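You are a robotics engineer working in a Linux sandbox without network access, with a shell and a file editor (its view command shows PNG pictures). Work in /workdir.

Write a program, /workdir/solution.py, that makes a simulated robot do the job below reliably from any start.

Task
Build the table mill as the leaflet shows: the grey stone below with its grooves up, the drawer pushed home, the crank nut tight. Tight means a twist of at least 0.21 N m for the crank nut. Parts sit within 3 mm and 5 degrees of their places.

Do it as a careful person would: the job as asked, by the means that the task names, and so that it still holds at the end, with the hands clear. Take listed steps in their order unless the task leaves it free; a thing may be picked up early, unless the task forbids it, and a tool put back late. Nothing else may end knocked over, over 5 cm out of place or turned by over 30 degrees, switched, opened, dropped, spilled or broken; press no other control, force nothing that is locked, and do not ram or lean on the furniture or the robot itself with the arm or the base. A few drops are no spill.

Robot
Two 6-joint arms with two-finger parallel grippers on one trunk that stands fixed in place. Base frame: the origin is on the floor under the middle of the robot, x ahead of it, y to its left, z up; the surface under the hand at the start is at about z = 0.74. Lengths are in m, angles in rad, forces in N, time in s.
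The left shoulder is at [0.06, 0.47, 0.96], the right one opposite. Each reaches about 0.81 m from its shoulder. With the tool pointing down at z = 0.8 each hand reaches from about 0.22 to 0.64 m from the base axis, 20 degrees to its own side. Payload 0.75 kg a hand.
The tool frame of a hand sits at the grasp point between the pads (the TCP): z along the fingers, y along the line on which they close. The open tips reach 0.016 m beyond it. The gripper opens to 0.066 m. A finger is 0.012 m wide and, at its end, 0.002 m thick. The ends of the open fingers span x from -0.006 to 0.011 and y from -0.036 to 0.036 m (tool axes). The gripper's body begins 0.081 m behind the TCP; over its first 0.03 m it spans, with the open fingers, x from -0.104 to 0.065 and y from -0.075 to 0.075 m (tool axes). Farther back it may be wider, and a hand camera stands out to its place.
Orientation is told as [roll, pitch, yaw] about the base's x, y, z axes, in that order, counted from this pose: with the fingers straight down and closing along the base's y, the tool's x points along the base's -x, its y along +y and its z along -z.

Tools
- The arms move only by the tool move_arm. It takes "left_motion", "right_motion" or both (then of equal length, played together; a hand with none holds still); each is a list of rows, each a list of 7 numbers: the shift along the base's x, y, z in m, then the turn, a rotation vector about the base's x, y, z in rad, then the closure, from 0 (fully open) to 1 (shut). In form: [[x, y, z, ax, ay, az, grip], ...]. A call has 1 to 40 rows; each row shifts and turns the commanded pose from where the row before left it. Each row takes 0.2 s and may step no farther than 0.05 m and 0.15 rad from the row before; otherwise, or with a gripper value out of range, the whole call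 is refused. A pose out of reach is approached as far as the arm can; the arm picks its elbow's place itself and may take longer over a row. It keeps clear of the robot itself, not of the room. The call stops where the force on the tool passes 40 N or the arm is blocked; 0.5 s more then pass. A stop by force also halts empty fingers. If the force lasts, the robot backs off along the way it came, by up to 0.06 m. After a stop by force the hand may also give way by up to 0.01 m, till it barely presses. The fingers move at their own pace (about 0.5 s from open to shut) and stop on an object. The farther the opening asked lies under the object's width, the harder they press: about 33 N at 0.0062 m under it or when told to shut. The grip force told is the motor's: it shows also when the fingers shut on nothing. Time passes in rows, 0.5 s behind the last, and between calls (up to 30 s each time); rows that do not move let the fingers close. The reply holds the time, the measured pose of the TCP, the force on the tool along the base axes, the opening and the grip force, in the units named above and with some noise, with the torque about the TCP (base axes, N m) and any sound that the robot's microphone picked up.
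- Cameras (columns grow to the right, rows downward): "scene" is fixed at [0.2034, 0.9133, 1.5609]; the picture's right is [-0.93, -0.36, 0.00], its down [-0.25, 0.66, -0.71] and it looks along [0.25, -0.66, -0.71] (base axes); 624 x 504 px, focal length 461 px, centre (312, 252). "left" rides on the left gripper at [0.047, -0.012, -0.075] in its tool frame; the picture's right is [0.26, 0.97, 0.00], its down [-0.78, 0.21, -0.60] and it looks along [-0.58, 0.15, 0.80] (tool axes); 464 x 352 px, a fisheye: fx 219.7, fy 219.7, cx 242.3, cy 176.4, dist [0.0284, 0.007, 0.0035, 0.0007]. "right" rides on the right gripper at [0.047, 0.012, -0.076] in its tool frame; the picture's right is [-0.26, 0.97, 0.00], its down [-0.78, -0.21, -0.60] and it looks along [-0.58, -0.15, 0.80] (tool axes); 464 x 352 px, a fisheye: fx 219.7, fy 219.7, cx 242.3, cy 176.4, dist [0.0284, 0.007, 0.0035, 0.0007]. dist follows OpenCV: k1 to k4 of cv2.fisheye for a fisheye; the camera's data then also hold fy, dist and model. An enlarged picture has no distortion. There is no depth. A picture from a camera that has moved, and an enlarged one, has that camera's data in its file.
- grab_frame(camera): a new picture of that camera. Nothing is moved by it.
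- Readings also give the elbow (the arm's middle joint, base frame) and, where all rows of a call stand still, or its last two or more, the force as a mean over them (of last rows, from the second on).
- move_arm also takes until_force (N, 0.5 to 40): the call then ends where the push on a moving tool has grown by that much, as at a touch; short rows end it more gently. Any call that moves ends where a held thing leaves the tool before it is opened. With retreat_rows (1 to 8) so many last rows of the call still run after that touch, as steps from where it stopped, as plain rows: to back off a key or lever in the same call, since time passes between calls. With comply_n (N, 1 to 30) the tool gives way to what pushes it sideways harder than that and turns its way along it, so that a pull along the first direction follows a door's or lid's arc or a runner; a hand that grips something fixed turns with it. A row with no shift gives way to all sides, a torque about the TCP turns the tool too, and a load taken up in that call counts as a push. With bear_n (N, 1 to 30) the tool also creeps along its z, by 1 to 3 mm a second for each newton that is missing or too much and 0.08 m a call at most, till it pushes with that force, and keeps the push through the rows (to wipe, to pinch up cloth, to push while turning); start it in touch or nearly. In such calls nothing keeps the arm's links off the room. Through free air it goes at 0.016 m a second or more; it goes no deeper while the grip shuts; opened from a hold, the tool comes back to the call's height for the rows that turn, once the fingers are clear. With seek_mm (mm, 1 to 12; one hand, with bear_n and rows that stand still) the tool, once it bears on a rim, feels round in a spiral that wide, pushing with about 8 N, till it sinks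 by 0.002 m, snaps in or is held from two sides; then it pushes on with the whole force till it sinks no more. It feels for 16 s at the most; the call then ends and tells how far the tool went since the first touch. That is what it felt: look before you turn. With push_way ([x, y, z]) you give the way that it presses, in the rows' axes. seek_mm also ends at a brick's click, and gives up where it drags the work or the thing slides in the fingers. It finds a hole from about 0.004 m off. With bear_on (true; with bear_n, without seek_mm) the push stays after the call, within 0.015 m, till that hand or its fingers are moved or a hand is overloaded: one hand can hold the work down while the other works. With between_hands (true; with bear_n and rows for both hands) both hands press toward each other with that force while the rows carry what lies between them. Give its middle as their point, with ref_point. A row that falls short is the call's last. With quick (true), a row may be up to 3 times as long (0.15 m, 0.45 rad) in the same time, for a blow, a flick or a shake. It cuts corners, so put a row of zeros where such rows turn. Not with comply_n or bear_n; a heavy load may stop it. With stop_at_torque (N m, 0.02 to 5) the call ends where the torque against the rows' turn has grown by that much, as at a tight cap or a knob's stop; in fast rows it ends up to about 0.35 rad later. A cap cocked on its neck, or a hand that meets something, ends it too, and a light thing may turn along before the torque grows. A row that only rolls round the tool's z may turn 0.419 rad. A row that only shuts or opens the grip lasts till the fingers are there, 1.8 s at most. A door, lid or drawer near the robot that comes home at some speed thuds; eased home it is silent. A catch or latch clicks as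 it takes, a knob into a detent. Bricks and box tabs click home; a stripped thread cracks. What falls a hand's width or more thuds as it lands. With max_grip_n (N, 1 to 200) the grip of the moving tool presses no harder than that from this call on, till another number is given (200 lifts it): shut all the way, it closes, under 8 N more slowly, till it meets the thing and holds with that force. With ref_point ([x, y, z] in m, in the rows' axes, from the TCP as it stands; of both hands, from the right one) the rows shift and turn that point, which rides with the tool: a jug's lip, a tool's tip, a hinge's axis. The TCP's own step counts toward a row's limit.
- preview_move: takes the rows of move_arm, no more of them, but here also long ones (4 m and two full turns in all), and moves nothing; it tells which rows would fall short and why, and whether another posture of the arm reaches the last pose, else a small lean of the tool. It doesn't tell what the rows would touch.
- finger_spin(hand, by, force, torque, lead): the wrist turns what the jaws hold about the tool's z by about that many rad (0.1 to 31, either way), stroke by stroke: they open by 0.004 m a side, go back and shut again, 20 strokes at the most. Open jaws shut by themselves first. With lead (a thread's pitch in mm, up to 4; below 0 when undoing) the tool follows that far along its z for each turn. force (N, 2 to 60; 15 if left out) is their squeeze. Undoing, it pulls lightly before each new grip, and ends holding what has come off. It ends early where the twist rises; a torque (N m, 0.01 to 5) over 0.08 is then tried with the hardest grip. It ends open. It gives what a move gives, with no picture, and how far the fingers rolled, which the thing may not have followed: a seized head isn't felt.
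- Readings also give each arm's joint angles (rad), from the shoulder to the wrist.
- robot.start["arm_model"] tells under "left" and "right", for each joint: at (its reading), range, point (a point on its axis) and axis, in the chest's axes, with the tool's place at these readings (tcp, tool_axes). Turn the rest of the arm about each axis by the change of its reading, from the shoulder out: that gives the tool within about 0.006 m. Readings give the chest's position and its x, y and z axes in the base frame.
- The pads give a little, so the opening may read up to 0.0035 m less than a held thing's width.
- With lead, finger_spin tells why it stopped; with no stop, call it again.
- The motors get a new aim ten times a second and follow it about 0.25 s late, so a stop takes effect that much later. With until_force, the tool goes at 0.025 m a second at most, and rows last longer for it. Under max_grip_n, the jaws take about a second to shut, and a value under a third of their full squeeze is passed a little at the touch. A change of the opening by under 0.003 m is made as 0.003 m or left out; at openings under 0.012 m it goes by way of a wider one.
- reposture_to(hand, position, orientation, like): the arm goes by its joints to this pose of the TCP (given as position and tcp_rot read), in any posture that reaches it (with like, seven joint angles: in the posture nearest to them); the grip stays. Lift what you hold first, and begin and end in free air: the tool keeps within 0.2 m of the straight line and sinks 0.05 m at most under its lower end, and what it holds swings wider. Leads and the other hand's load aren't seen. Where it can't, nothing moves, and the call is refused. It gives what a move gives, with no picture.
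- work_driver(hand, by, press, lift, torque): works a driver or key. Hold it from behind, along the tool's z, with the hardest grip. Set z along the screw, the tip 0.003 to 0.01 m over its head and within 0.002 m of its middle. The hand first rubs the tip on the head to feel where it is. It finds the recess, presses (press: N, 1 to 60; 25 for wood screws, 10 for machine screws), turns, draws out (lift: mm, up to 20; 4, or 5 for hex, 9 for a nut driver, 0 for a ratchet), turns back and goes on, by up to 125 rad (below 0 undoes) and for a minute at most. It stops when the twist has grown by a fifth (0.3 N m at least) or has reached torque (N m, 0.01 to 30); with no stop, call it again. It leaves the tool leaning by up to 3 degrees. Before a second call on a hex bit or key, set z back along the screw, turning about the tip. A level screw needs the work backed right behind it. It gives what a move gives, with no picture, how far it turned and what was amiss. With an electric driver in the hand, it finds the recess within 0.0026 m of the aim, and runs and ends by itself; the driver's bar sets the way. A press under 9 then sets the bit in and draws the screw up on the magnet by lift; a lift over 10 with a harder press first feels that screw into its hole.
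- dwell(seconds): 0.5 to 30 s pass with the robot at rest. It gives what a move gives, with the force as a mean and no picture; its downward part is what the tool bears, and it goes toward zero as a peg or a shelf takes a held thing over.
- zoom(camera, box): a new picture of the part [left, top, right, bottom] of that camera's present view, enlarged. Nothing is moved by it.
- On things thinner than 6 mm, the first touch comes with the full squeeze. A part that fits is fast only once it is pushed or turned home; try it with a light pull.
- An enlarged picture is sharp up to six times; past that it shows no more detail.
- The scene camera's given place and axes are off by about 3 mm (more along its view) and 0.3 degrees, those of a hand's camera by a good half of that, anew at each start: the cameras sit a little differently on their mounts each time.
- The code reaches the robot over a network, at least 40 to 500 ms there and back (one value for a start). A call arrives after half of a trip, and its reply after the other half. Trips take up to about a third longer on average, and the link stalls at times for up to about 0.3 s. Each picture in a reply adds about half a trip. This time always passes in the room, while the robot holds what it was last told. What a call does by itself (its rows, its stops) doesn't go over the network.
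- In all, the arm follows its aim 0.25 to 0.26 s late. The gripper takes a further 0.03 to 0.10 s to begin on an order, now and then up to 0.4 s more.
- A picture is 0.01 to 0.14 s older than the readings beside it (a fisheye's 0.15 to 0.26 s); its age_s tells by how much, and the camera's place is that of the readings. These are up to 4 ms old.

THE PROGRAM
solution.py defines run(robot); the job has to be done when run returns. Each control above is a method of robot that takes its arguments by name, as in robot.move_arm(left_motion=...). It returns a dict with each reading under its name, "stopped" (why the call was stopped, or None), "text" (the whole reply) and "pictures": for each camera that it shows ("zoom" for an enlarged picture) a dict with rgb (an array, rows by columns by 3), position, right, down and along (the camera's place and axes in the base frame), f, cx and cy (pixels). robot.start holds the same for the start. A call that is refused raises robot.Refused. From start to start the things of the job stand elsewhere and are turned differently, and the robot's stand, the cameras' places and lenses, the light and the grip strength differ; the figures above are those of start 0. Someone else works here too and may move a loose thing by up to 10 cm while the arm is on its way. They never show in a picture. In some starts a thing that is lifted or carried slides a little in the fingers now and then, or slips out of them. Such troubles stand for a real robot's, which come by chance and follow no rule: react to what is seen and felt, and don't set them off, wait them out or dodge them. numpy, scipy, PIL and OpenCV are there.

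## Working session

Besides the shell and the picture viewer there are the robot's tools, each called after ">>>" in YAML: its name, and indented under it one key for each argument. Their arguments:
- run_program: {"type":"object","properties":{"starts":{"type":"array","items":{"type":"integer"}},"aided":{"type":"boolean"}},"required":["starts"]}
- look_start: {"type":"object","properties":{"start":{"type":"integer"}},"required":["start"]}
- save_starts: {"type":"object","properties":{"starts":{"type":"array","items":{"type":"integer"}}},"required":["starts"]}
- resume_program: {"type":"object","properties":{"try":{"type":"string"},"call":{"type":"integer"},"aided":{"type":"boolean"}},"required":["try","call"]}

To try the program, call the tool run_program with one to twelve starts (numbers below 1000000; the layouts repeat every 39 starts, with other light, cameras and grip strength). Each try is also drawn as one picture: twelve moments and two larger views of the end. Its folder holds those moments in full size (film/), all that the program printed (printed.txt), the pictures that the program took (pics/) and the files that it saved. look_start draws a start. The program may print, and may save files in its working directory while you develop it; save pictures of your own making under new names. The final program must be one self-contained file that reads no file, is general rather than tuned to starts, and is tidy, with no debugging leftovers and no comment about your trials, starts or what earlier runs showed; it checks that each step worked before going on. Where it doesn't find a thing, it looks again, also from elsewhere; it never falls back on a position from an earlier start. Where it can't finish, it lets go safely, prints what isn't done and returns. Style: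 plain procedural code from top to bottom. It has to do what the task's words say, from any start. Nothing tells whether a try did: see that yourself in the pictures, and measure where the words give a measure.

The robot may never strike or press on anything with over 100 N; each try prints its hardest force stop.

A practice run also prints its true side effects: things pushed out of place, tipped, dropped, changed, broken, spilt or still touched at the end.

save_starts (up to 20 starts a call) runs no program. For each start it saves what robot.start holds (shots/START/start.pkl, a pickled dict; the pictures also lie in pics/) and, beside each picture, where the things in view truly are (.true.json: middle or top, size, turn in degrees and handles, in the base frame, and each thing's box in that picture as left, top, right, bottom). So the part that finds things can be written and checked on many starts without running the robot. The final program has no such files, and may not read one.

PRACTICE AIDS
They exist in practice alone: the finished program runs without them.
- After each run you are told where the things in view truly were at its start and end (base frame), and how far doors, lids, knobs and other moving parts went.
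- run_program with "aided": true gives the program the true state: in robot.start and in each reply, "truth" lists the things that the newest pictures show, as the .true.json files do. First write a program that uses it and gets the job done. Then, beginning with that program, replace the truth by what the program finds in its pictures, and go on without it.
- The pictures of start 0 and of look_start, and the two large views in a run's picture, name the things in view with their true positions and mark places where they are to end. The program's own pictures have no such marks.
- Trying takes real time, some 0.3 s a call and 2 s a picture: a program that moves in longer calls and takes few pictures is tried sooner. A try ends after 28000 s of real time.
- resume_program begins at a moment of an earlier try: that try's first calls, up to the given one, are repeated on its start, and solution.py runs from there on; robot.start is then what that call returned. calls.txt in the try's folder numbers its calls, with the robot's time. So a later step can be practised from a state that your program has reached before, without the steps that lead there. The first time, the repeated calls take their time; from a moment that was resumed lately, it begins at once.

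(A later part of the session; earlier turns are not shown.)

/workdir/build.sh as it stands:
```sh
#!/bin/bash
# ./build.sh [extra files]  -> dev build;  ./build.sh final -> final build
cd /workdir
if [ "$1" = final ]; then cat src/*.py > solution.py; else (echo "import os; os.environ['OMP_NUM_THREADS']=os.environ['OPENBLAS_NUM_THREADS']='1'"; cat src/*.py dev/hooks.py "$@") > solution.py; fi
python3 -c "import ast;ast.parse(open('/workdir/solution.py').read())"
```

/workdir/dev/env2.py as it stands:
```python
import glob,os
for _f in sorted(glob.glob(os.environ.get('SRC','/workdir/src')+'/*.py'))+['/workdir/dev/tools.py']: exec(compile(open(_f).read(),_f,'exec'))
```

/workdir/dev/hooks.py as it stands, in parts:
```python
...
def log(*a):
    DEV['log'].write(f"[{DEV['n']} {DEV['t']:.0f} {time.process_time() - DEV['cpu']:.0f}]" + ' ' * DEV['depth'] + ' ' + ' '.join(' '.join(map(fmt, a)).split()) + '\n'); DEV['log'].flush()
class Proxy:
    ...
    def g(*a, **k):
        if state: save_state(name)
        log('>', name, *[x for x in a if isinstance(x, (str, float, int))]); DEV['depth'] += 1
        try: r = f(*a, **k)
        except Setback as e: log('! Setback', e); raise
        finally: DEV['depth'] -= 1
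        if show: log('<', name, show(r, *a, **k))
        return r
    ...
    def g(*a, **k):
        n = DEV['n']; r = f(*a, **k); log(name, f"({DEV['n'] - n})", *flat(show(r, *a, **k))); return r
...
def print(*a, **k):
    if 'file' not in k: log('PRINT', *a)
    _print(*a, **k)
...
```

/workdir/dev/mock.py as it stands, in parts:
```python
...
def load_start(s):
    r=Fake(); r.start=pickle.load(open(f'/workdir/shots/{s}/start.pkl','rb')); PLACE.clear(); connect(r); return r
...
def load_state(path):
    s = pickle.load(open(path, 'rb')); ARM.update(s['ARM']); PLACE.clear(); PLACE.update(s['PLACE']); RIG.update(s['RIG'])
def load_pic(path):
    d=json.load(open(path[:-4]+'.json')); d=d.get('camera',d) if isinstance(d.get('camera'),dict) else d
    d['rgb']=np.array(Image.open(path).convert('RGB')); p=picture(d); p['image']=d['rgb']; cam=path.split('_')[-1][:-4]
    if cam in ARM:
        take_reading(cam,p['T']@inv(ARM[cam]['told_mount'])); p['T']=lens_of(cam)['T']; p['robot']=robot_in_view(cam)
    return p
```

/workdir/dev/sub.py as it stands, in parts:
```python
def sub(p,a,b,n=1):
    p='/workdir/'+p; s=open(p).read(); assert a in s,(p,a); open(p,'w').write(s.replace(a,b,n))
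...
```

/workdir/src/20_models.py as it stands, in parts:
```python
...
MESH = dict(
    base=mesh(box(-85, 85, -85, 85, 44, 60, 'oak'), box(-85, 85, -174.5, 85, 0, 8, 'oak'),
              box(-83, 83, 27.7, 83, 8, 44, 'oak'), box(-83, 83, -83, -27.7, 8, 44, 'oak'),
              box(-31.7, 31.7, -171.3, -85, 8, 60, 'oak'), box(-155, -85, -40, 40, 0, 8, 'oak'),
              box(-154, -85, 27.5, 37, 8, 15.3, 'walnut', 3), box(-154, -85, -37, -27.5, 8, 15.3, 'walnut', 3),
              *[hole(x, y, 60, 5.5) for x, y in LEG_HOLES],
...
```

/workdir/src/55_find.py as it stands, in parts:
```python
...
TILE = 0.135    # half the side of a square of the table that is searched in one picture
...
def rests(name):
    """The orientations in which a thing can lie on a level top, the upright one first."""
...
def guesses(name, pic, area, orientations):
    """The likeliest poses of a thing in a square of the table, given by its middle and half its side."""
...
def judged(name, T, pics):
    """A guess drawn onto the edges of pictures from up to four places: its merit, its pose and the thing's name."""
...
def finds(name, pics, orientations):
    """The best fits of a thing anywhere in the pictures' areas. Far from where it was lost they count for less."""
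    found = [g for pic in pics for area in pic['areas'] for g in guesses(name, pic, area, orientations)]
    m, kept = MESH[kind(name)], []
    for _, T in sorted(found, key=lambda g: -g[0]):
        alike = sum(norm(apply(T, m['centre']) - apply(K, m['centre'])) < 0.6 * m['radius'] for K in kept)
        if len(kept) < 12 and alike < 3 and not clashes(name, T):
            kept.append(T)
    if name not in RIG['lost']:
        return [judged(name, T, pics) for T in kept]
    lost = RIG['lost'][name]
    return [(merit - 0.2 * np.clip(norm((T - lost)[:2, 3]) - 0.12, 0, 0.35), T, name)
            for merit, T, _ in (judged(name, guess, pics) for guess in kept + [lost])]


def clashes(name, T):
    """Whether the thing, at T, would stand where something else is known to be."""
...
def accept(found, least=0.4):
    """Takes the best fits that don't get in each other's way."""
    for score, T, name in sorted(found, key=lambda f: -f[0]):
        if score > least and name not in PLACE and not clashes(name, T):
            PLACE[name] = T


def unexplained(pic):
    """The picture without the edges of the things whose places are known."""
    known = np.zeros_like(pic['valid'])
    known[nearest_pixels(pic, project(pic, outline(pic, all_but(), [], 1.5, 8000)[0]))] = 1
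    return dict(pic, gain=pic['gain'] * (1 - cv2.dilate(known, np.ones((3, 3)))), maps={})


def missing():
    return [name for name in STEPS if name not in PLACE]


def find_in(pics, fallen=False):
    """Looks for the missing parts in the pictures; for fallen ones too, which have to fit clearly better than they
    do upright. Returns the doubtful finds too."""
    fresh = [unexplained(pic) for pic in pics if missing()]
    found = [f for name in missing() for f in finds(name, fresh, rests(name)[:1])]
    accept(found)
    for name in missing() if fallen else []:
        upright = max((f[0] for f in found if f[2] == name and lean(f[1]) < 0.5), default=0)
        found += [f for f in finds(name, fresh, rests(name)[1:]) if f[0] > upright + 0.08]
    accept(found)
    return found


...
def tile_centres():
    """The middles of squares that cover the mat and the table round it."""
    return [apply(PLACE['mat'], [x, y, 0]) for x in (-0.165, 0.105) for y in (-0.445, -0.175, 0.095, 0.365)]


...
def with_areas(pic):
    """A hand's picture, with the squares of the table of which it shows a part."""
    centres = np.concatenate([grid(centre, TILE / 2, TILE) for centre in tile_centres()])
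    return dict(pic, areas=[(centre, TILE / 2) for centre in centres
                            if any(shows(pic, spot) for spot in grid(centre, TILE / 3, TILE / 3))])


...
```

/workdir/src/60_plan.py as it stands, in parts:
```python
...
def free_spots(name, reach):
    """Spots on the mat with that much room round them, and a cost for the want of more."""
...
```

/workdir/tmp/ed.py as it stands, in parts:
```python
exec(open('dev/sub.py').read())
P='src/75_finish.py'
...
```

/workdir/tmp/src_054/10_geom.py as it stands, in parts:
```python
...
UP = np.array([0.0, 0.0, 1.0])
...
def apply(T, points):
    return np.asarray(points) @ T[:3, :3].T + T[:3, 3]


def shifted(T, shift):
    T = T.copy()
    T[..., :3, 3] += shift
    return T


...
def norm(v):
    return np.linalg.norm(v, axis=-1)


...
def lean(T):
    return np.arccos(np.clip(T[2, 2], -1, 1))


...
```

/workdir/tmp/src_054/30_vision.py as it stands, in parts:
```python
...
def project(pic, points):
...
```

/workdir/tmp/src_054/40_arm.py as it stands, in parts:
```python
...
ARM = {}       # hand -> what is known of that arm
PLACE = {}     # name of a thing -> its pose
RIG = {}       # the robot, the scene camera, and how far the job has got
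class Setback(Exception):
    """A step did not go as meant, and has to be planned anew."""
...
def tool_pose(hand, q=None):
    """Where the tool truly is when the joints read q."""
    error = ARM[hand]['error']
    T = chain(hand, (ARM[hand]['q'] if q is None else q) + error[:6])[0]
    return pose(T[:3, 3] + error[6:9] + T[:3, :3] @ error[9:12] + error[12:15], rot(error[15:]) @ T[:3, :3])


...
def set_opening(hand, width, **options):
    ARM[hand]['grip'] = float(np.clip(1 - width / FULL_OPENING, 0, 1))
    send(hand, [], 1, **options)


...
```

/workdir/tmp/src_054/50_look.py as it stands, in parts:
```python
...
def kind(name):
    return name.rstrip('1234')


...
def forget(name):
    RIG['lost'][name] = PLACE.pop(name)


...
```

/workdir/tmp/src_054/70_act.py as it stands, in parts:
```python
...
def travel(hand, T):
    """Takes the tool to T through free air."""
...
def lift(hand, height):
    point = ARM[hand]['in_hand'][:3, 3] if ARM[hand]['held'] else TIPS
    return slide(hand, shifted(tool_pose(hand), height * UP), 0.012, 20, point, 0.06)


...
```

View /workdir/tmp/a.png

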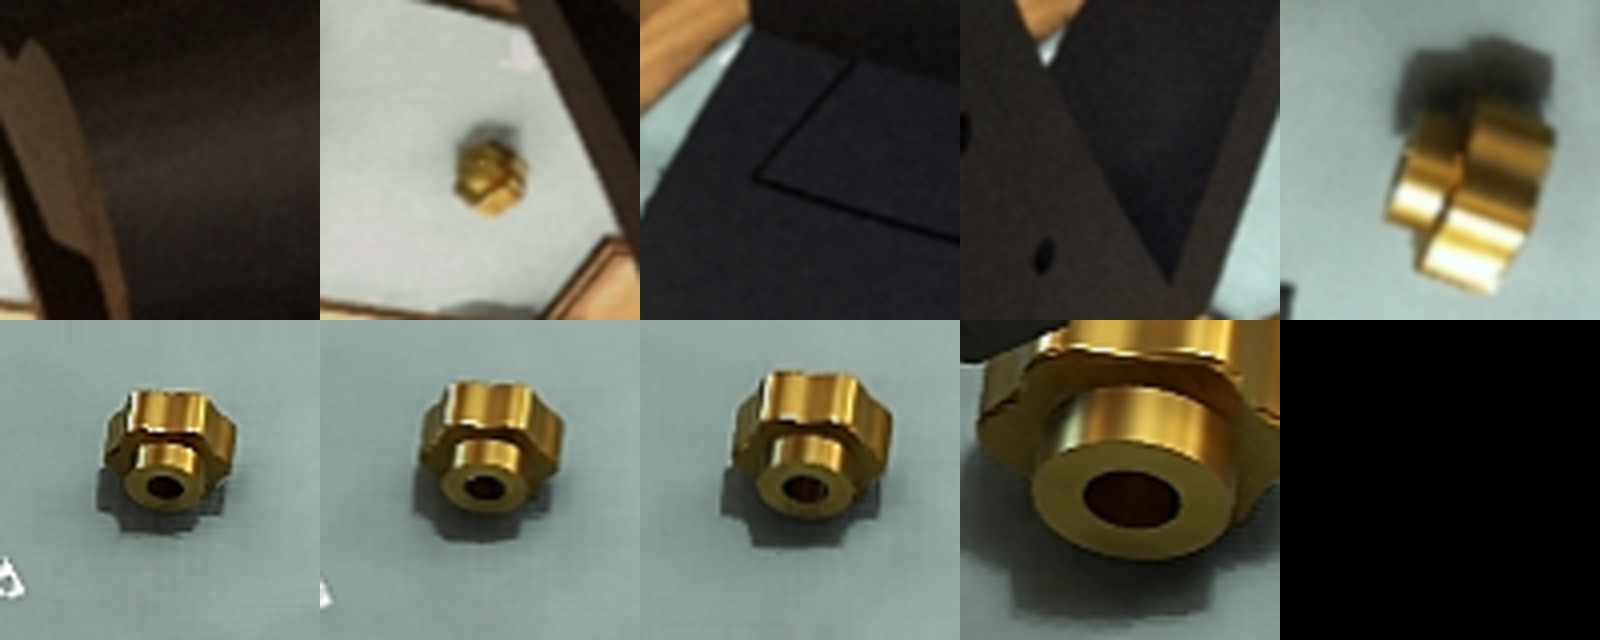

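```bash
cd /workdir && export OMP_NUM_THREADS=1 OPENBLAS_NUM_THREADS=1 && cat > tmp/n2.py <<'EOF'
exec(open('/workdir/dev/mock.py').read())
r=load_start(1); S0=RIG['scene']['T'].copy(); load_state('runs/059_start1/dbg/state_115.pkl'); RIG['robot']=None
d='runs/059_start1/pics/'
T0=PLACE.pop('nut')
pics=[]
for n,c in zip(range(84,92),tile_centres()):
    p=load_pic(d+f'{n:03d}_zoom.png'); p['T']=RIG['scene']['T']; p['areas']=[(c,TILE)]; pics.append(p)
print([ (p['f'], p['c']) for p in pics][:2])
import glob
print(sorted(glob.glob(d+'08*_zoom.png')+glob.glob(d+'09*_zoom.png')))
pics=[]
for n,c in zip(range(83,91),tile_centres()):
    p=load_pic(d+f'{n:03d}_zoom.png'); p['T']=RIG['scene']['T']; p['areas']=[(c,TILE)]; pics.append(p); print(n,project(p,c+0.02*UP))
h=with_areas(load_pic(d+'097_right.png'))
centre=min(tile_centres(),key=lambda c:norm(c-T0[:3,3]))
here=[dict(pic, areas=[a for a in pic['areas'] if norm(a[0]-centre)<TILE]) for pic in pics+[h]]
here=[unexplained(p) for p in here if p['areas']]
print(len(here))
name='nut'; m=MESH[name]
t=time.time()
found=[g for pic in here for area in pic['areas'] for g in guesses(name,pic,area,rests(name)[1:])]
print(time.time()-t,len(found))
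t=time.time()
for s,T in sorted(found,key=lambda g:-g[0])[:24]:
    mer,X,_=judged(name,T,here)
    print(f'{s:.2f}',(apply(T,m['centre'])*1e3).round(),T[:3,2].round(2),f'-> {mer:.2f}',X[:3,2].round(2))
print(time.time()-t)
EOF
python3 tmp/n2.py
```

```text
[(1627.9, array([282.1, -89. ])), (1783.1, array([432.4,  96.1]))]
['runs/059_start1/pics/082_zoom.png', 'runs/059_start1/pics/083_zoom.png', 'runs/059_start1/pics/084_zoom.png', 'runs/059_start1/pics/085_zoom.png', 'runs/059_start1/pics/086_zoom.png', 'runs/059_start1/pics/087_zoom.png', 'runs/059_start1/pics/088_zoom.png', 'runs/059_start1/pics/089_zoom.png', 'runs/059_start1/pics/090_zoom.png', 'runs/059_start1/pics/091_zoom.png']
83 [400.5336 830.4526]
84 [172.865   53.9834]
85 [188.9299  39.5606]
86 [199.6032  57.7922]
87 [1157.6539  883.1207]
88 [142.1719  23.9108]
89 [161.6723  50.2135]
90 [174.4482  67.3914]
2
9.787126064300537 1720
0.67 [347.  37. 764.] [-0.45 -0.68  0.58] -> 0.36 [-0.46 -0.67  0.59]
0.67 [348.  37. 764.] [-0.59 -0.56  0.58] -> 0.30 [-0.58 -0.57  0.58]
0.67 [347.  37. 764.] [-0.19 -0.71  0.68] -> 0.31 [-0.11 -0.72  0.69]
0.67 [351.  39. 764.] [-0.7  -0.41  0.58] -> 0.31 [-0.62 -0.52  0.59]
0.67 [350.  40. 764.] [-0.28 -0.76  0.58] -> 0.34 [-0.31 -0.75  0.59]
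0.66 [347.  37. 764.] [-0.35 -0.64  0.68] -> 0.31 [-0.26 -0.68  0.68]
0.66 [350.  40. 766.] [-0.45 -0.89  0.  ] -> 0.39 [-0.52 -0.86 -0.  ]
0.65 [345.  33. 764.] [-0.68 -0.27  0.68] -> 0.36 [-0.71 -0.16  0.68]
0.65 [347.  37. 764.] [-0.49 -0.55  0.68] -> 0.31 [-0.52 -0.5   0.69]
0.64 [348.  33. 764.] [-0.72 -0.11  0.68] -> 0.35 [-0.72 -0.14  0.68]
0.64 [347.  40. 764.] [-0.02 -0.73  0.68] -> 0.33 [-0.01 -0.73  0.68]
0.64 [348.  36. 764.] [-0.78 -0.23  0.58] -> 0.29 [-0.76 -0.3   0.58]
0.64 [348.  33. 764.] [-0.73  0.06  0.68] -> 0.34 [-0.73 -0.1   0.67]
0.63 [346.  40. 764.] [ 0.28 -0.76  0.58] -> 0.33 [ 0.21 -0.79  0.58]
0.63 [349.  38. 766.] [0.34 0.94 0.  ] -> 0.51 [0.51 0.86 0.01]
0.63 [348.  36. 764.] [-0.7   0.23  0.68] -> 0.32 [-0.69  0.19  0.7 ]
0.63 [347.  37. 764.] [ 0.09 -0.81  0.58] -> 0.33 [ 0.1  -0.81  0.58]
0.63 [350.  40. 766.] [-0.23 -0.97  0.  ] -> 0.41 [-0.48 -0.88  0.  ]
0.63 [347.  40. 766.] [ 0. -1.  0.] -> 0.29 [ 0.02 -1.    0.01]
0.63 [347.  40. 764.] [ 0.15 -0.72  0.68] -> 0.36 [ 0.19 -0.71  0.67]
0.62 [341.  32. 764.] [-0.52  0.62  0.58] -> 0.27 [-0.58  0.56  0.59]
0.62 [342.  36. 764.] [-0.6  -0.42  0.68] -> 0.18 [-0.54 -0.5   0.68]
0.62 [347.  40. 764.] [-0.09 -0.81  0.58] -> 0.32 [-0.16 -0.8   0.58]
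0.62 [351.  36. 764.] [-0.81 -0.05  0.58] -> 0.29 [-0.8  -0.07  0.6 ]
0.46342897415161133
```

```bash
cd /workdir && export OMP_NUM_THREADS=1 OPENBLAS_NUM_THREADS=1 && python3 - <<'EOF'
exec(open('dev/sub.py').read())
sub('src/55_find.py',"""    m, kept = MESH[kind(name)], []
    for _, T in sorted(found, key=lambda g: -g[0]):
        alike = sum(norm(apply(T, m['centre']) - apply(K, m['centre'])) < 0.6 * m['radius'] for K in kept)
        if len(kept) < 12 and alike < 3 and not clashes(name, T):
            kept.append(T)
""","""    m, kept = MESH[kind(name)], []
    in_all, per_spot = (12, 3) if len(orientations) == 1 else (90, 30)
    for _, T in sorted(found, key=lambda g: -g[0]):
        if len(kept) < in_all:
            alike = sum(norm(apply(T, m['centre']) - apply(K, m['centre'])) < 0.6 * m['radius'] for K in kept)
            if alike < per_spot and not clashes(name, T):
                kept.append(T)
""")
sub('src/55_find.py',"""    accept(found)
    for name in missing() if fallen else []:
        upright = max((f[0] for f in found if f[2] == name and lean(f[1]) < 0.5), default=0)
        found += [f for f in finds(name, fresh, rests(name)[1:]) if f[0] > upright + 0.08]
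    accept(found)
    return found
""","""    accept(found, 0.4 + 0.05 * RIG['whim'])
    if fallen:
        for name in missing():
            upright = max((f[0] for f in found if f[2] == name and lean(f[1]) < 0.5), default=0)
            found += [f for f in finds(name, fresh, rests(name)[1:]) if f[0] > upright + 0.08]
        accept(found)
    return found
""")
EOF
cat dev/surv.py dev/replay.py dev/env2.py; ls runs | tail -50 | tr '\n' ' '; cat > tmp/n3.py <<'EOF'
exec(open('/workdir/dev/mock.py').read())
r=load_start(1); load_state('runs/059_start1/dbg/state_115.pkl'); RIG['robot']=None
d='runs/059_start1/pics/'
T0=PLACE.pop('nut')
pics=[]
for n,c in zip(range(84,92),tile_centres()):
    p=load_pic(d+f'{n:03d}_zoom.png'); p['T']=RIG['scene']['T']; p['areas']=[(c,TILE)]; pics.append(p)
h=with_areas(load_pic(d+'097_right.png'))
for centre in sorted(tile_centres(),key=lambda c:norm(c-T0[:3,3]))[:4]:
    here=[dict(pic, areas=[a for a in pic['areas'] if norm(a[0]-centre)<TILE]) for pic in pics+[h]]
    here=[p for p in here if p['areas']]
    t=time.time(); PLACE.pop('nut',None)
    f=find_in(here,True)
    print(centre,len(here),round(time.time()-t),'nut' in PLACE,[(round(s,2),(T[:3,3]*1e3).round(),T[:3,2].round(2)) for s,T,_ in sorted(f,key=lambda f:-f[0])[:3]])
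EOF
python3 tmp/n3.py
```

```text
import sys,pickle,glob,json,numpy as np,re
exec(open('/workdir/src/10_geom.py').read()+open('/workdir/src/20_models.py').read())
for d in sys.argv[1:]:
    s=int(d.split('start')[-1].strip('/'))
    P=pickle.load(open(d+'/place.pkl','rb'))
    true={}
    for f in glob.glob(f'/workdir/shots/{s%39}/pics/*.true.json'):
        for t in json.load(open(f))['things']: true[t['name']]=np.array(t['centre'])
    key=dict(drawer='flour drawer',bed='bed stone',rynd='iron rynd',runner='runner stone',case='stone case',damsel='brass damsel',frame='hopper frame',hopper='mill hopper',lid='hopper lid',crank='crank handle',nut='crank nut')
    off={n:(apply(P[n],MESH[n]['centre'])-true[k])*1e3 for n,k in key.items() if n in P and k in true}
    med=np.median(list(off.values()),0)
    print(s,med.round(1),[n+' MISSING' for n in STEPS if n not in P],[(n,(o-med).round(1)) for n,o in off.items() if norm(o-med)>3])
import os,sys,glob,json,pickle
os.environ['OMP_NUM_THREADS']=os.environ['OPENBLAS_NUM_THREADS']='1'
import numpy as np
from PIL import Image
d=os.path.abspath(sys.argv[1]); s=int(d.split('start')[-1])
out=f'/workdir/tmp/re_start{s}'; os.makedirs(out,exist_ok=True); os.chdir(out)
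exec(open('/workdir/solution.py').read())
def load(f):
    j=json.load(open(f)); j['rgb']=np.array(Image.open(f[:-5]+'.png').convert('RGB')); return j
files=sorted(f for f in glob.glob(d+'/pics/*.json') if 'true' not in f and '/000_' not in f)
class R:
    Refused=ValueError
    start=pickle.load(open(f'/workdir/shots/{s}/start.pkl','rb'))
    def move_arm(s_,**k):
        r=dict(stopped=None,text='')
        for h,a in ARM.items():
            q=a['aim']-a['slack'] if h+'_motion' in k else a['q']
            T=chain(h,q)[0]
            r[h+'_position']=T[:3,3]; r[h+'_tcp_rot']=Rotation.from_matrix(T[:3,:3]@TOOL_DOWN.T).as_euler('xyz'); r[h+'_width']=0.066*(1-a['grip']); r[h+'_wrist_force']=r[h+'_ft_torque']=[0,0,0]
        return r
    def grab_frame(s_,camera):
        if not files: raise RuntimeError('no more')
        return dict(pictures={camera:load(files.pop(0))},text='')
    def zoom(s_,camera,box): return dict(pictures=dict(zoom=load(files.pop(0))),text='')
connect(Proxy(R()))
try: survey()
except RuntimeError as e: log('stopped',e)
log('END'); pickle.dump(PLACE,open('place.pkl','wb'))
import glob,os
for _f in sorted(glob.glob(os.environ.get('SRC','/workdir/src')+'/*.py'))+['/workdir/dev/tools.py']: exec(compile(open(_f).read(),_f,'exec'))
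049_start69 050_start69 051_start0 051_start71 052_start101 052_start105 052_start106 052_start108 052_start110 052_start112 052_start82 052_start87 052_start89 052_start97 053_start104 053_start107 053_start109 053_start111 053_start121 053_start81 053_start86 053_start88 053_start90 053_start91 053_start92 053_start94 054_start205 054_start206 054_start207 054_start208 054_start209 054_start210 054_start211 054_start212 054_start213 054_start214 055_start206 056_start206 057_start215 057_start216 057_start217 057_start218 057_start219 057_start220 057_start221 057_start222 057_start223 057_start224 059_start0 059_start1 [ 0.3678 -0.0151  0.752 ] 2 12 True [(np.float64(0.52), array([343.,  26., 765.]), array([0.5 , 0.86, 0.02])), (np.float64(0.43), array([355.,  47., 765.]), array([-0.53, -0.85, -0.01])), (np.float64(0.42), array([354.,  47., 766.]), array([-0.48, -0.88, -0.01]))]
[0.3683 0.2549 0.752 ] 1 6 False [(np.float64(0.31), array([242., 139., 747.]), array([0.02, 0.77, 0.64])), (np.float64(0.3), array([232., 244., 747.]), array([0.15, 0.74, 0.66])), (np.float64(0.3), array([232., 244., 747.]), array([0.16, 0.74, 0.65]))]
[ 0.6378 -0.0156  0.752 ] 1 6 False [(np.float64(0.11), array([535., -31., 769.]), array([0.08, 0.83, 0.55])), (np.float64(0.11), array([570.,  28., 819.]), array([0.01, 0.82, 0.58])), (np.float64(0.1), array([525., -87., 760.]), array([0.02, 0.83, 0.55]))]
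[ 0.3673 -0.2851  0.752 ] 2 12 False [(np.float64(0.27), array([336.,  21., 775.]), array([0.51, 0.85, 0.1 ])), (np.float64(0.27), array([336.,  21., 775.]), array([0.51, 0.85, 0.1 ])), (np.float64(0.09), array([ 349., -167.,  752.]), array([-0.,  0.,  1.]))]
```

```bash
cd /workdir && cat > dev/drop.py <<'EOF'


_N = int(os.getcwd().split('start')[-1])
DROPS = [['spindle', 'rynd', 'crank', 'lid'], ['drawer', 'spindle', 'hopper', 'crank', 'nut']][_N % 2]
_take2 = take
def take(name, taking, rise):
    _take2(name, taking, rise)
    if name in DROPS:
        DROPS.remove(name)
        hand = taking['hand']
        lift(hand, 0.05)
        T = tool_pose(hand)
        if name == 'spindle':
            spots = free_spots(name, 0.04)[0]
            s = spots[norm(spots[:, :2] - T[:2, 3]).argmin()]
            travel(hand, shifted(T, (s - T[:3, 3]) * [1, 1, 0]))
        ARM[hand]['held'] = None
        set_opening(hand, min(ARM[hand]['width'] + 0.012, 0.066))
        lift(hand, 0.01)
        forget(name)
        log('DROPPED', name, RIG['lost'][name][:3, 3] * 1e3)
        raise Setback('dropped')
_plan_fetching2 = plan_fetching
def plan_fetching(name, *a):
    log('POSE', name, PLACE[name][:3, 3] * 1e3, 'down', -PLACE[name][2, :3])
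    return _plan_fetching2(name, *a)
EOF
./build.sh dev/drop.py
```

```text
(no output)
```

>>> run_program:
  starts: [2,3]

```text
start 2: the program ran to its end; ended at 2863 s after 1691 calls; force stops 0; side effects: none; picture: runs/060_start2/film.png
truly, at the start (base frame, m): flour drawer middle [0.348, -0.08, 0.768], turned -90.0 degrees; bed stone middle [0.523, 0.332, 0.764], turned -113.0 degrees; mill spindle middle [0.35, 0.52, 0.784], turned -90.0 degrees; iron rynd middle [0.274, 0.525, 0.757], turned -107.0 degrees; runner stone middle [0.316, 0.407, 0.767], turned 72.0 degrees; stone case middle [0.532, 0.512, 0.789], turned 14.0 degrees; brass damsel middle [0.4, 0.494, 0.779], turned 163.0 degrees; turned leg middle [0.35, -0.165, 0.817], turned -90.0 degrees; turned leg middle [0.35, -0.215, 0.817], turned -90.0 degrees; turned leg middle [0.35, -0.265, 0.817], turned -90.0 degrees; turned leg middle [0.35, -0.315, 0.817], turned -90.0 degrees; hopper frame middle [0.49, -0.339, 0.758], turned 155.0 degrees; mill hopper middle [0.565, -0.105, 0.788], turned -90.0 degrees; hopper lid middle [0.455, -0.075, 0.767], turned -90.0 degrees; crank handle middle [0.305, 0.277, 0.775], turned 128.0 degrees; crank nut middle [0.36, 0.025, 0.761], turned -90.0 degrees
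truly, at the end (base frame, m): flour drawer middle [0.467, 0.153, 0.776], turned -90.0 degrees; stone case middle [0.524, 0.154, 0.849], turned 45.0 degrees; turned leg middle [0.593, 0.086, 0.862], turned -46.0 degrees; turned leg middle [0.593, 0.222, 0.862], turned -103.0 degrees; turned leg middle [0.457, 0.223, 0.862], turned 91.0 degrees; turned leg middle [0.456, 0.087, 0.862], turned -152.0 degrees; hopper frame middle [0.524, 0.154, 0.918], turned -90.0 degrees; mill hopper middle [0.524, 0.153, 0.946], turned 0.0 degrees; hopper lid middle [0.525, 0.153, 0.99], turned -91.0 degrees; crank handle middle [0.523, 0.005, 0.841], turned -89.0 degrees; crank nut middle [0.524, 0.014, 0.841], turned -137.0 degrees
Trying anew: the bed is not where it should be.
Trying anew: dropped.
Trying anew: dropped.
Trying anew: dropped.
Trying anew: dropped.
The mill is built and its nut is tight.

start 3: the program ran to its end; ended at 5684 s after 3932 calls; force stops 0; side effects: none; picture: runs/060_start3/film.png
truly, at the start (base frame, m): flour drawer middle [0.315, -0.078, 0.768], turned 89.0 degrees; bed stone middle [0.581, 0.32, 0.764], turned -73.0 degrees; mill spindle middle [0.35, 0.52, 0.784], turned -90.0 degrees; iron rynd middle [0.467, 0.449, 0.759], turned 73.0 degrees; runner stone middle [0.415, 0.335, 0.767], turned -90.0 degrees; stone case middle [0.606, 0.496, 0.789], turned 28.0 degrees; brass damsel middle [0.378, 0.481, 0.779], turned -88.0 degrees; turned leg middle [0.35, -0.165, 0.817], turned -90.0 degrees; turned leg middle [0.35, -0.215, 0.817], turned -90.0 degrees; turned leg middle [0.35, -0.265, 0.817], turned -90.0 degrees; turned leg middle [0.35, -0.315, 0.817], turned -90.0 degrees; hopper frame middle [0.588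, -0.273, 0.758], turned 28.0 degrees; mill hopper middle [0.565, -0.105, 0.788], turned -90.0 degrees; hopper lid middle [0.455, -0.075, 0.767], turned -90.0 degrees; crank handle middle [0.312, 0.249, 0.775], turned 111.0 degrees; crank nut middle [0.36, 0.025, 0.761], turned -90.0 degrees
truly, at the end (base frame, m): flour drawer middle [0.471, 0.154, 0.776], turned -88.0 degrees; runner stone middle [0.529, 0.159, 0.853], turned -1.0 degrees; stone case middle [0.529, 0.158, 0.849], turned 2.0 degrees; brass damsel middle [0.53, 0.158, 0.877], turned 127.0 degrees; turned leg middle [0.602, 0.092, 0.862], turned -43.0 degrees; turned leg middle [0.595, 0.228, 0.862], turned -102.0 degrees; turned leg middle [0.458, 0.222, 0.862], turned -130.0 degrees; turned leg middle [0.465, 0.086, 0.862], turned 17.0 degrees; hopper frame middle [0.529, 0.157, 0.918], turned 93.0 degrees; mill hopper middle [0.53, 0.156, 0.946], turned -177.0 degrees; hopper lid middle [0.531, 0.157, 0.99], turned -88.0 degrees; crank handle middle [0.528, 0.019, 0.841], turned 173.0 degrees; crank nut middle [0.536, 0.018, 0.841], turned 85.0 degrees
Trying anew: dropped.
Trying anew: dropped.
Trying anew: no hand can get at the spindle.
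Trying anew: no hand can get at the spindle.
Trying anew: dropped.
Trying anew: dropped.
Trying anew: dropped.
Trying anew: the nut does not get tight.
Trying anew: the nut does not get tight.
Trying anew: the nut does not get tight.
Trying anew: the nut does not get tight.
Trying anew: the nut does not get tight.
Trying anew: the nut does not get tight.
Trying anew: the nut does not get tight.
Trying anew: the nut does not get tight.
Trying anew: the nut does not get tight.
Not done: tightening.
```

```bash
cd /workdir; for r in runs/060_start2 runs/060_start3; do echo == $r; grep -nE "DROPPED|POSE (spindle|rynd|crank|lid|drawer|hopper|nut)|Setback|plan_fetching.*(spindle|rynd|crank|lid|drawer|hopper|nut)|> (hand_over|put_away|tighten|turn_crank)|END" $r/log.txt | cut -c1-160; done
```

```text
== runs/060_start2
47:[35 88 27]  POSE drawer [356.5 -71.4 752.6] down [0 0 -1]
48:[35 88 28]  plan_fetching (0) drawer 2.3 left tilt 22 camz -0.38 w 4.0 at [-6.5 24 36.2]
119:[119 232 41]   ! Setback the bed is not where it should be
120:[119 232 41]  ! Setback the bed is not where it should be
188:[184 331 58]  POSE spindle [359.8 528.9 752.6] down [0 0 -1]
189:[184 331 61]  plan_fetching (0) spindle 0.9 left tilt 15 camz 0.26 w 9.8 at [4.6 1.2 62]
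210:[209 380 63]  DROPPED spindle [428.9 453 848.6]
211:[209 380 63]  ! Setback dropped
232:[224 392 68]  POSE spindle [429.1 453.8 752] down [0 0 -1]
233:[224 392 69]  plan_fetching (0) spindle 0.9 left tilt 8 camz 0.13 w 9.9 at [3.5 -0.9 62.6]
287:[289 498 80]  POSE rynd [287 535 751.2] down [-0.5 0 -0.9]
288:[289 498 81]  plan_fetching (0) rynd 2.9 left tilt 18 camz 0.21 w 31.8 at [7.8 4.5 17.6]
308:[311 544 82]  DROPPED rynd [285.2 534.5 846.5]
309:[311 544 82]  ! Setback dropped
329:[326 555 87]  POSE rynd [264.5 535.4 740.3] down [0 0 -1]
330:[326 555 89]  plan_fetching (0) rynd 3.1 left tilt 23 camz 0.39 w 31.9 at [6.5 1.7 19.7]
978:[1064 1677 210]  > hand_over right
1039:[1131 1783 221]  POSE hopper [572.8 -100.2 755] down [0 0 -1]
1040:[1131 1783 222]  plan_fetching (0) hopper 4.1 right tilt 30 camz -0.5 w 3.9 at [-2.8 -46 74.9]
1056:[1151 1822 227]  > hand_over right
1117:[1221 1954 245]  POSE crank [319.2 280.2 752.2] down [0 0 -1]
1118:[1221 1954 246]  plan_fetching (0) crank 4.1 left tilt 45 camz 0.71 w 15.0 at [51.1 -7.2 33.9]
1138:[1246 2003 249]  DROPPED crank [319.9 281 848.1]
1139:[1246 2003 249]  ! Setback dropped
1149:[1261 2013 256]  POSE crank [319.8 279.9 752.3] down [0 0 -1]
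1150:[1261 2013 256]  plan_fetching (0) crank 4.1 left tilt 45 camz 0.71 w 15.0 at [51.1 -7.2 33.9]
1204:[1328 2148 272]  POSE lid [464.3 -64.9 752.1] down [0 0 -1]
1205:[1328 2148 273]  plan_fetching (0) lid 2.2 left tilt 30 camz -0.5 w 17.7 at [2 2 31.9]
1225:[1351 2196 274]  DROPPED lid [467.5 -66.4 850.1]
1226:[1351 2196 274]  ! Setback dropped
1235:[1366 2208 280]  POSE lid [469.2 -67.8 752] down [0 0 -1]
1236:[1366 2208 280]  plan_fetching (0) lid 2.6 left tilt 37 camz -0.61 w 17.6 at [-2.9 2.9 31.5]
1283:[1417 2293 285]  POSE nut [368.5 34.4 752.1] down [0 0 -1]
1284:[1417 2293 286]  plan_fetching (0) nut 3.0 right tilt 37 camz -0.6 w 27.0 at [-2.3 -4.1 23.2]
1329:[1459 2361 293] > tighten
1620:[1691 2863 315] END MB 464
== runs/060_start3
47:[35 78 22]  POSE drawer [315.5 -89.8 752.3] down [0 0 -1]
48:[35 78 23]  plan_fetching (0) drawer 2.0 left tilt 8 camz 0.13 w 4.0 at [-1.2 -24 35.6]
68:[62 120 23]  DROPPED drawer [316.3 -91.5 849.7]
69:[62 120 23]  ! Setback dropped
92:[76 128 31]  POSE drawer [314.9 -93.1 752.2] down [0 0 -1]
93:[76 128 32]  plan_fetching (0) drawer 2.3 left tilt 8 camz -0.13 w 4.0 at [16.8 -24 36.2]
222:[232 327 54]  POSE spindle [353.2 509.2 752] down [0 0 -1]
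223:[232 327 57]  plan_fetching (0) spindle 0.9 left tilt 15 camz 0.26 w 9.8 at [4.6 1.2 62]
243:[257 366 60]  DROPPED spindle [334.3 432.8 848.7]
244:[257 366 60]  ! Setback dropped
315:[312 498 126]  POSE spindle [539 -273.1 757] down [-1 0 0]
316:[312 498 127]  plan_fetching (0) spindle inf None
317:[312 498 127]  ! Setback no hand can get at the spindle
388:[367 631 187]  POSE spindle [484.8 -259.4 757.9] down [-1 0 0]
389:[367 631 189]  plan_fetching (0) spindle inf None
390:[367 631 189]  ! Setback no hand can get at the spindle
419:[387 668 198]  POSE spindle [332.9 432.8 752] down [0 0 -1]
420:[387 668 199]  plan_fetching (0) spindle 1.4 left tilt 23 camz 0.39 w 9.8 at [5 2.9 61.4]
474:[447 748 212]  POSE rynd [469.8 436.8 752.6] down [0 0 -1]
475:[447 748 216]  plan_fetching (0) rynd 2.0 left tilt 7 camz 0.13 w 31.9 at [3.8 1 21.1]
1085:[1119 1571 315]  > hand_over right
1146:[1177 1644 325]  POSE hopper [565.7 -118.1 752.8] down [0 0 -1]
1147:[1177 1644 326]  plan_fetching (0) hopper 4.1 right tilt 30 camz -0.5 w 3.9 at [-46 2.8 74.9]
1166:[1201 1681 327]  DROPPED hopper [567.6 -119.3 849.1]
1167:[1201 1681 327]  ! Setback dropped
1190:[1226 1720 348]  POSE hopper [570.3 -146.7 776.9] down [0.9 0 -0.4]
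1191:[1226 1720 348]  plan_fetching (0) hopper 3.9 right tilt 32 camz 0.52 w 4.0 at [-4.1 -46 74.5]
1207:[1240 1751 350]  > hand_over right
1268:[1304 1841 366]  POSE crank [317 230.9 752.3] down [0 0 -1]
1269:[1304 1841 367]  plan_fetching (0) crank 4.1 left tilt 45 camz 0.71 w 15.0 at [51.1 -7.2 33.9]
1289:[1330 1887 370]  DROPPED crank [316.6 230.8 846.4]
1290:[1330 1887 370]  ! Setback dropped
1300:[1345 1898 378]  POSE crank [315.8 231.1 752.1] down [0 0 -1]
1301:[1345 1898 378]  plan_fetching (0) crank 4.1 left tilt 45 camz 0.71 w 15.0 at [51.1 -7.2 33.9]
1355:[1406 1998 391]  POSE lid [457.5 -84 746.5] down [0 0 -1]
1356:[1406 1998 392]  plan_fetching (0) lid 2.5 left tilt 30 camz -0.5 w 17.7 at [2.4 1.5 31.9]
1409:[1464 2072 397]  POSE nut [361 13.5 752.2] down [0 0 -1]
1410:[1464 2072 398]  plan_fetching (0) nut 2.9 right tilt 36 camz -0.59 w 27.0 at [-4.7 0.1 23.2]
1429:[1486 2106 399]  DROPPED nut [362 13.3 847.8]
1430:[1486 2106 399]  ! Setback dropped
1446:[1506 2130 407]  POSE nut [380 -32.7 752] down [0 0 -1]
1447:[1506 2130 407]  plan_fetching (0) nut 3.0 right tilt 37 camz -0.61 w 27.0 at [-4.7 0 23.2]
1504:[1572 2221 426] > tighten
1590:[1631 2319 435] > turn_crank
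1615:[1657 2359 437] > tighten
1922:[1900 2719 460]  ! Setback the nut does not get tight
1928:[1913 2727 461] > tighten
2235:[2161 3099 484]  ! Setback the nut does not get tight
2241:[2174 3107 485] > tighten
2548:[2410 3464 509]  ! Setback the nut does not get tight
2554:[2423 3472 509] > tighten
2861:[2668 3835 532]  ! Setback the nut does not get tight
2867:[2681 3842 533] > tighten
3174:[2919 4202 556]  ! Setback the nut does not get tight
3180:[2932 4209 557] > tighten
3487:[3168 4566 581]  ! Setback the nut does not get tight
3493:[3181 4573 582] > tighten
3800:[3426 4940 605]  ! Setback the nut does not get tight
3806:[3439 4947 606] > tighten
4113:[3681 5312 630]  ! Setback the nut does not get tight
4119:[3694 5319 631] > tighten
4426:[3930 5676 654]  ! Setback the nut does not get tight
4431:[3932 5684 654] END MB 455
```

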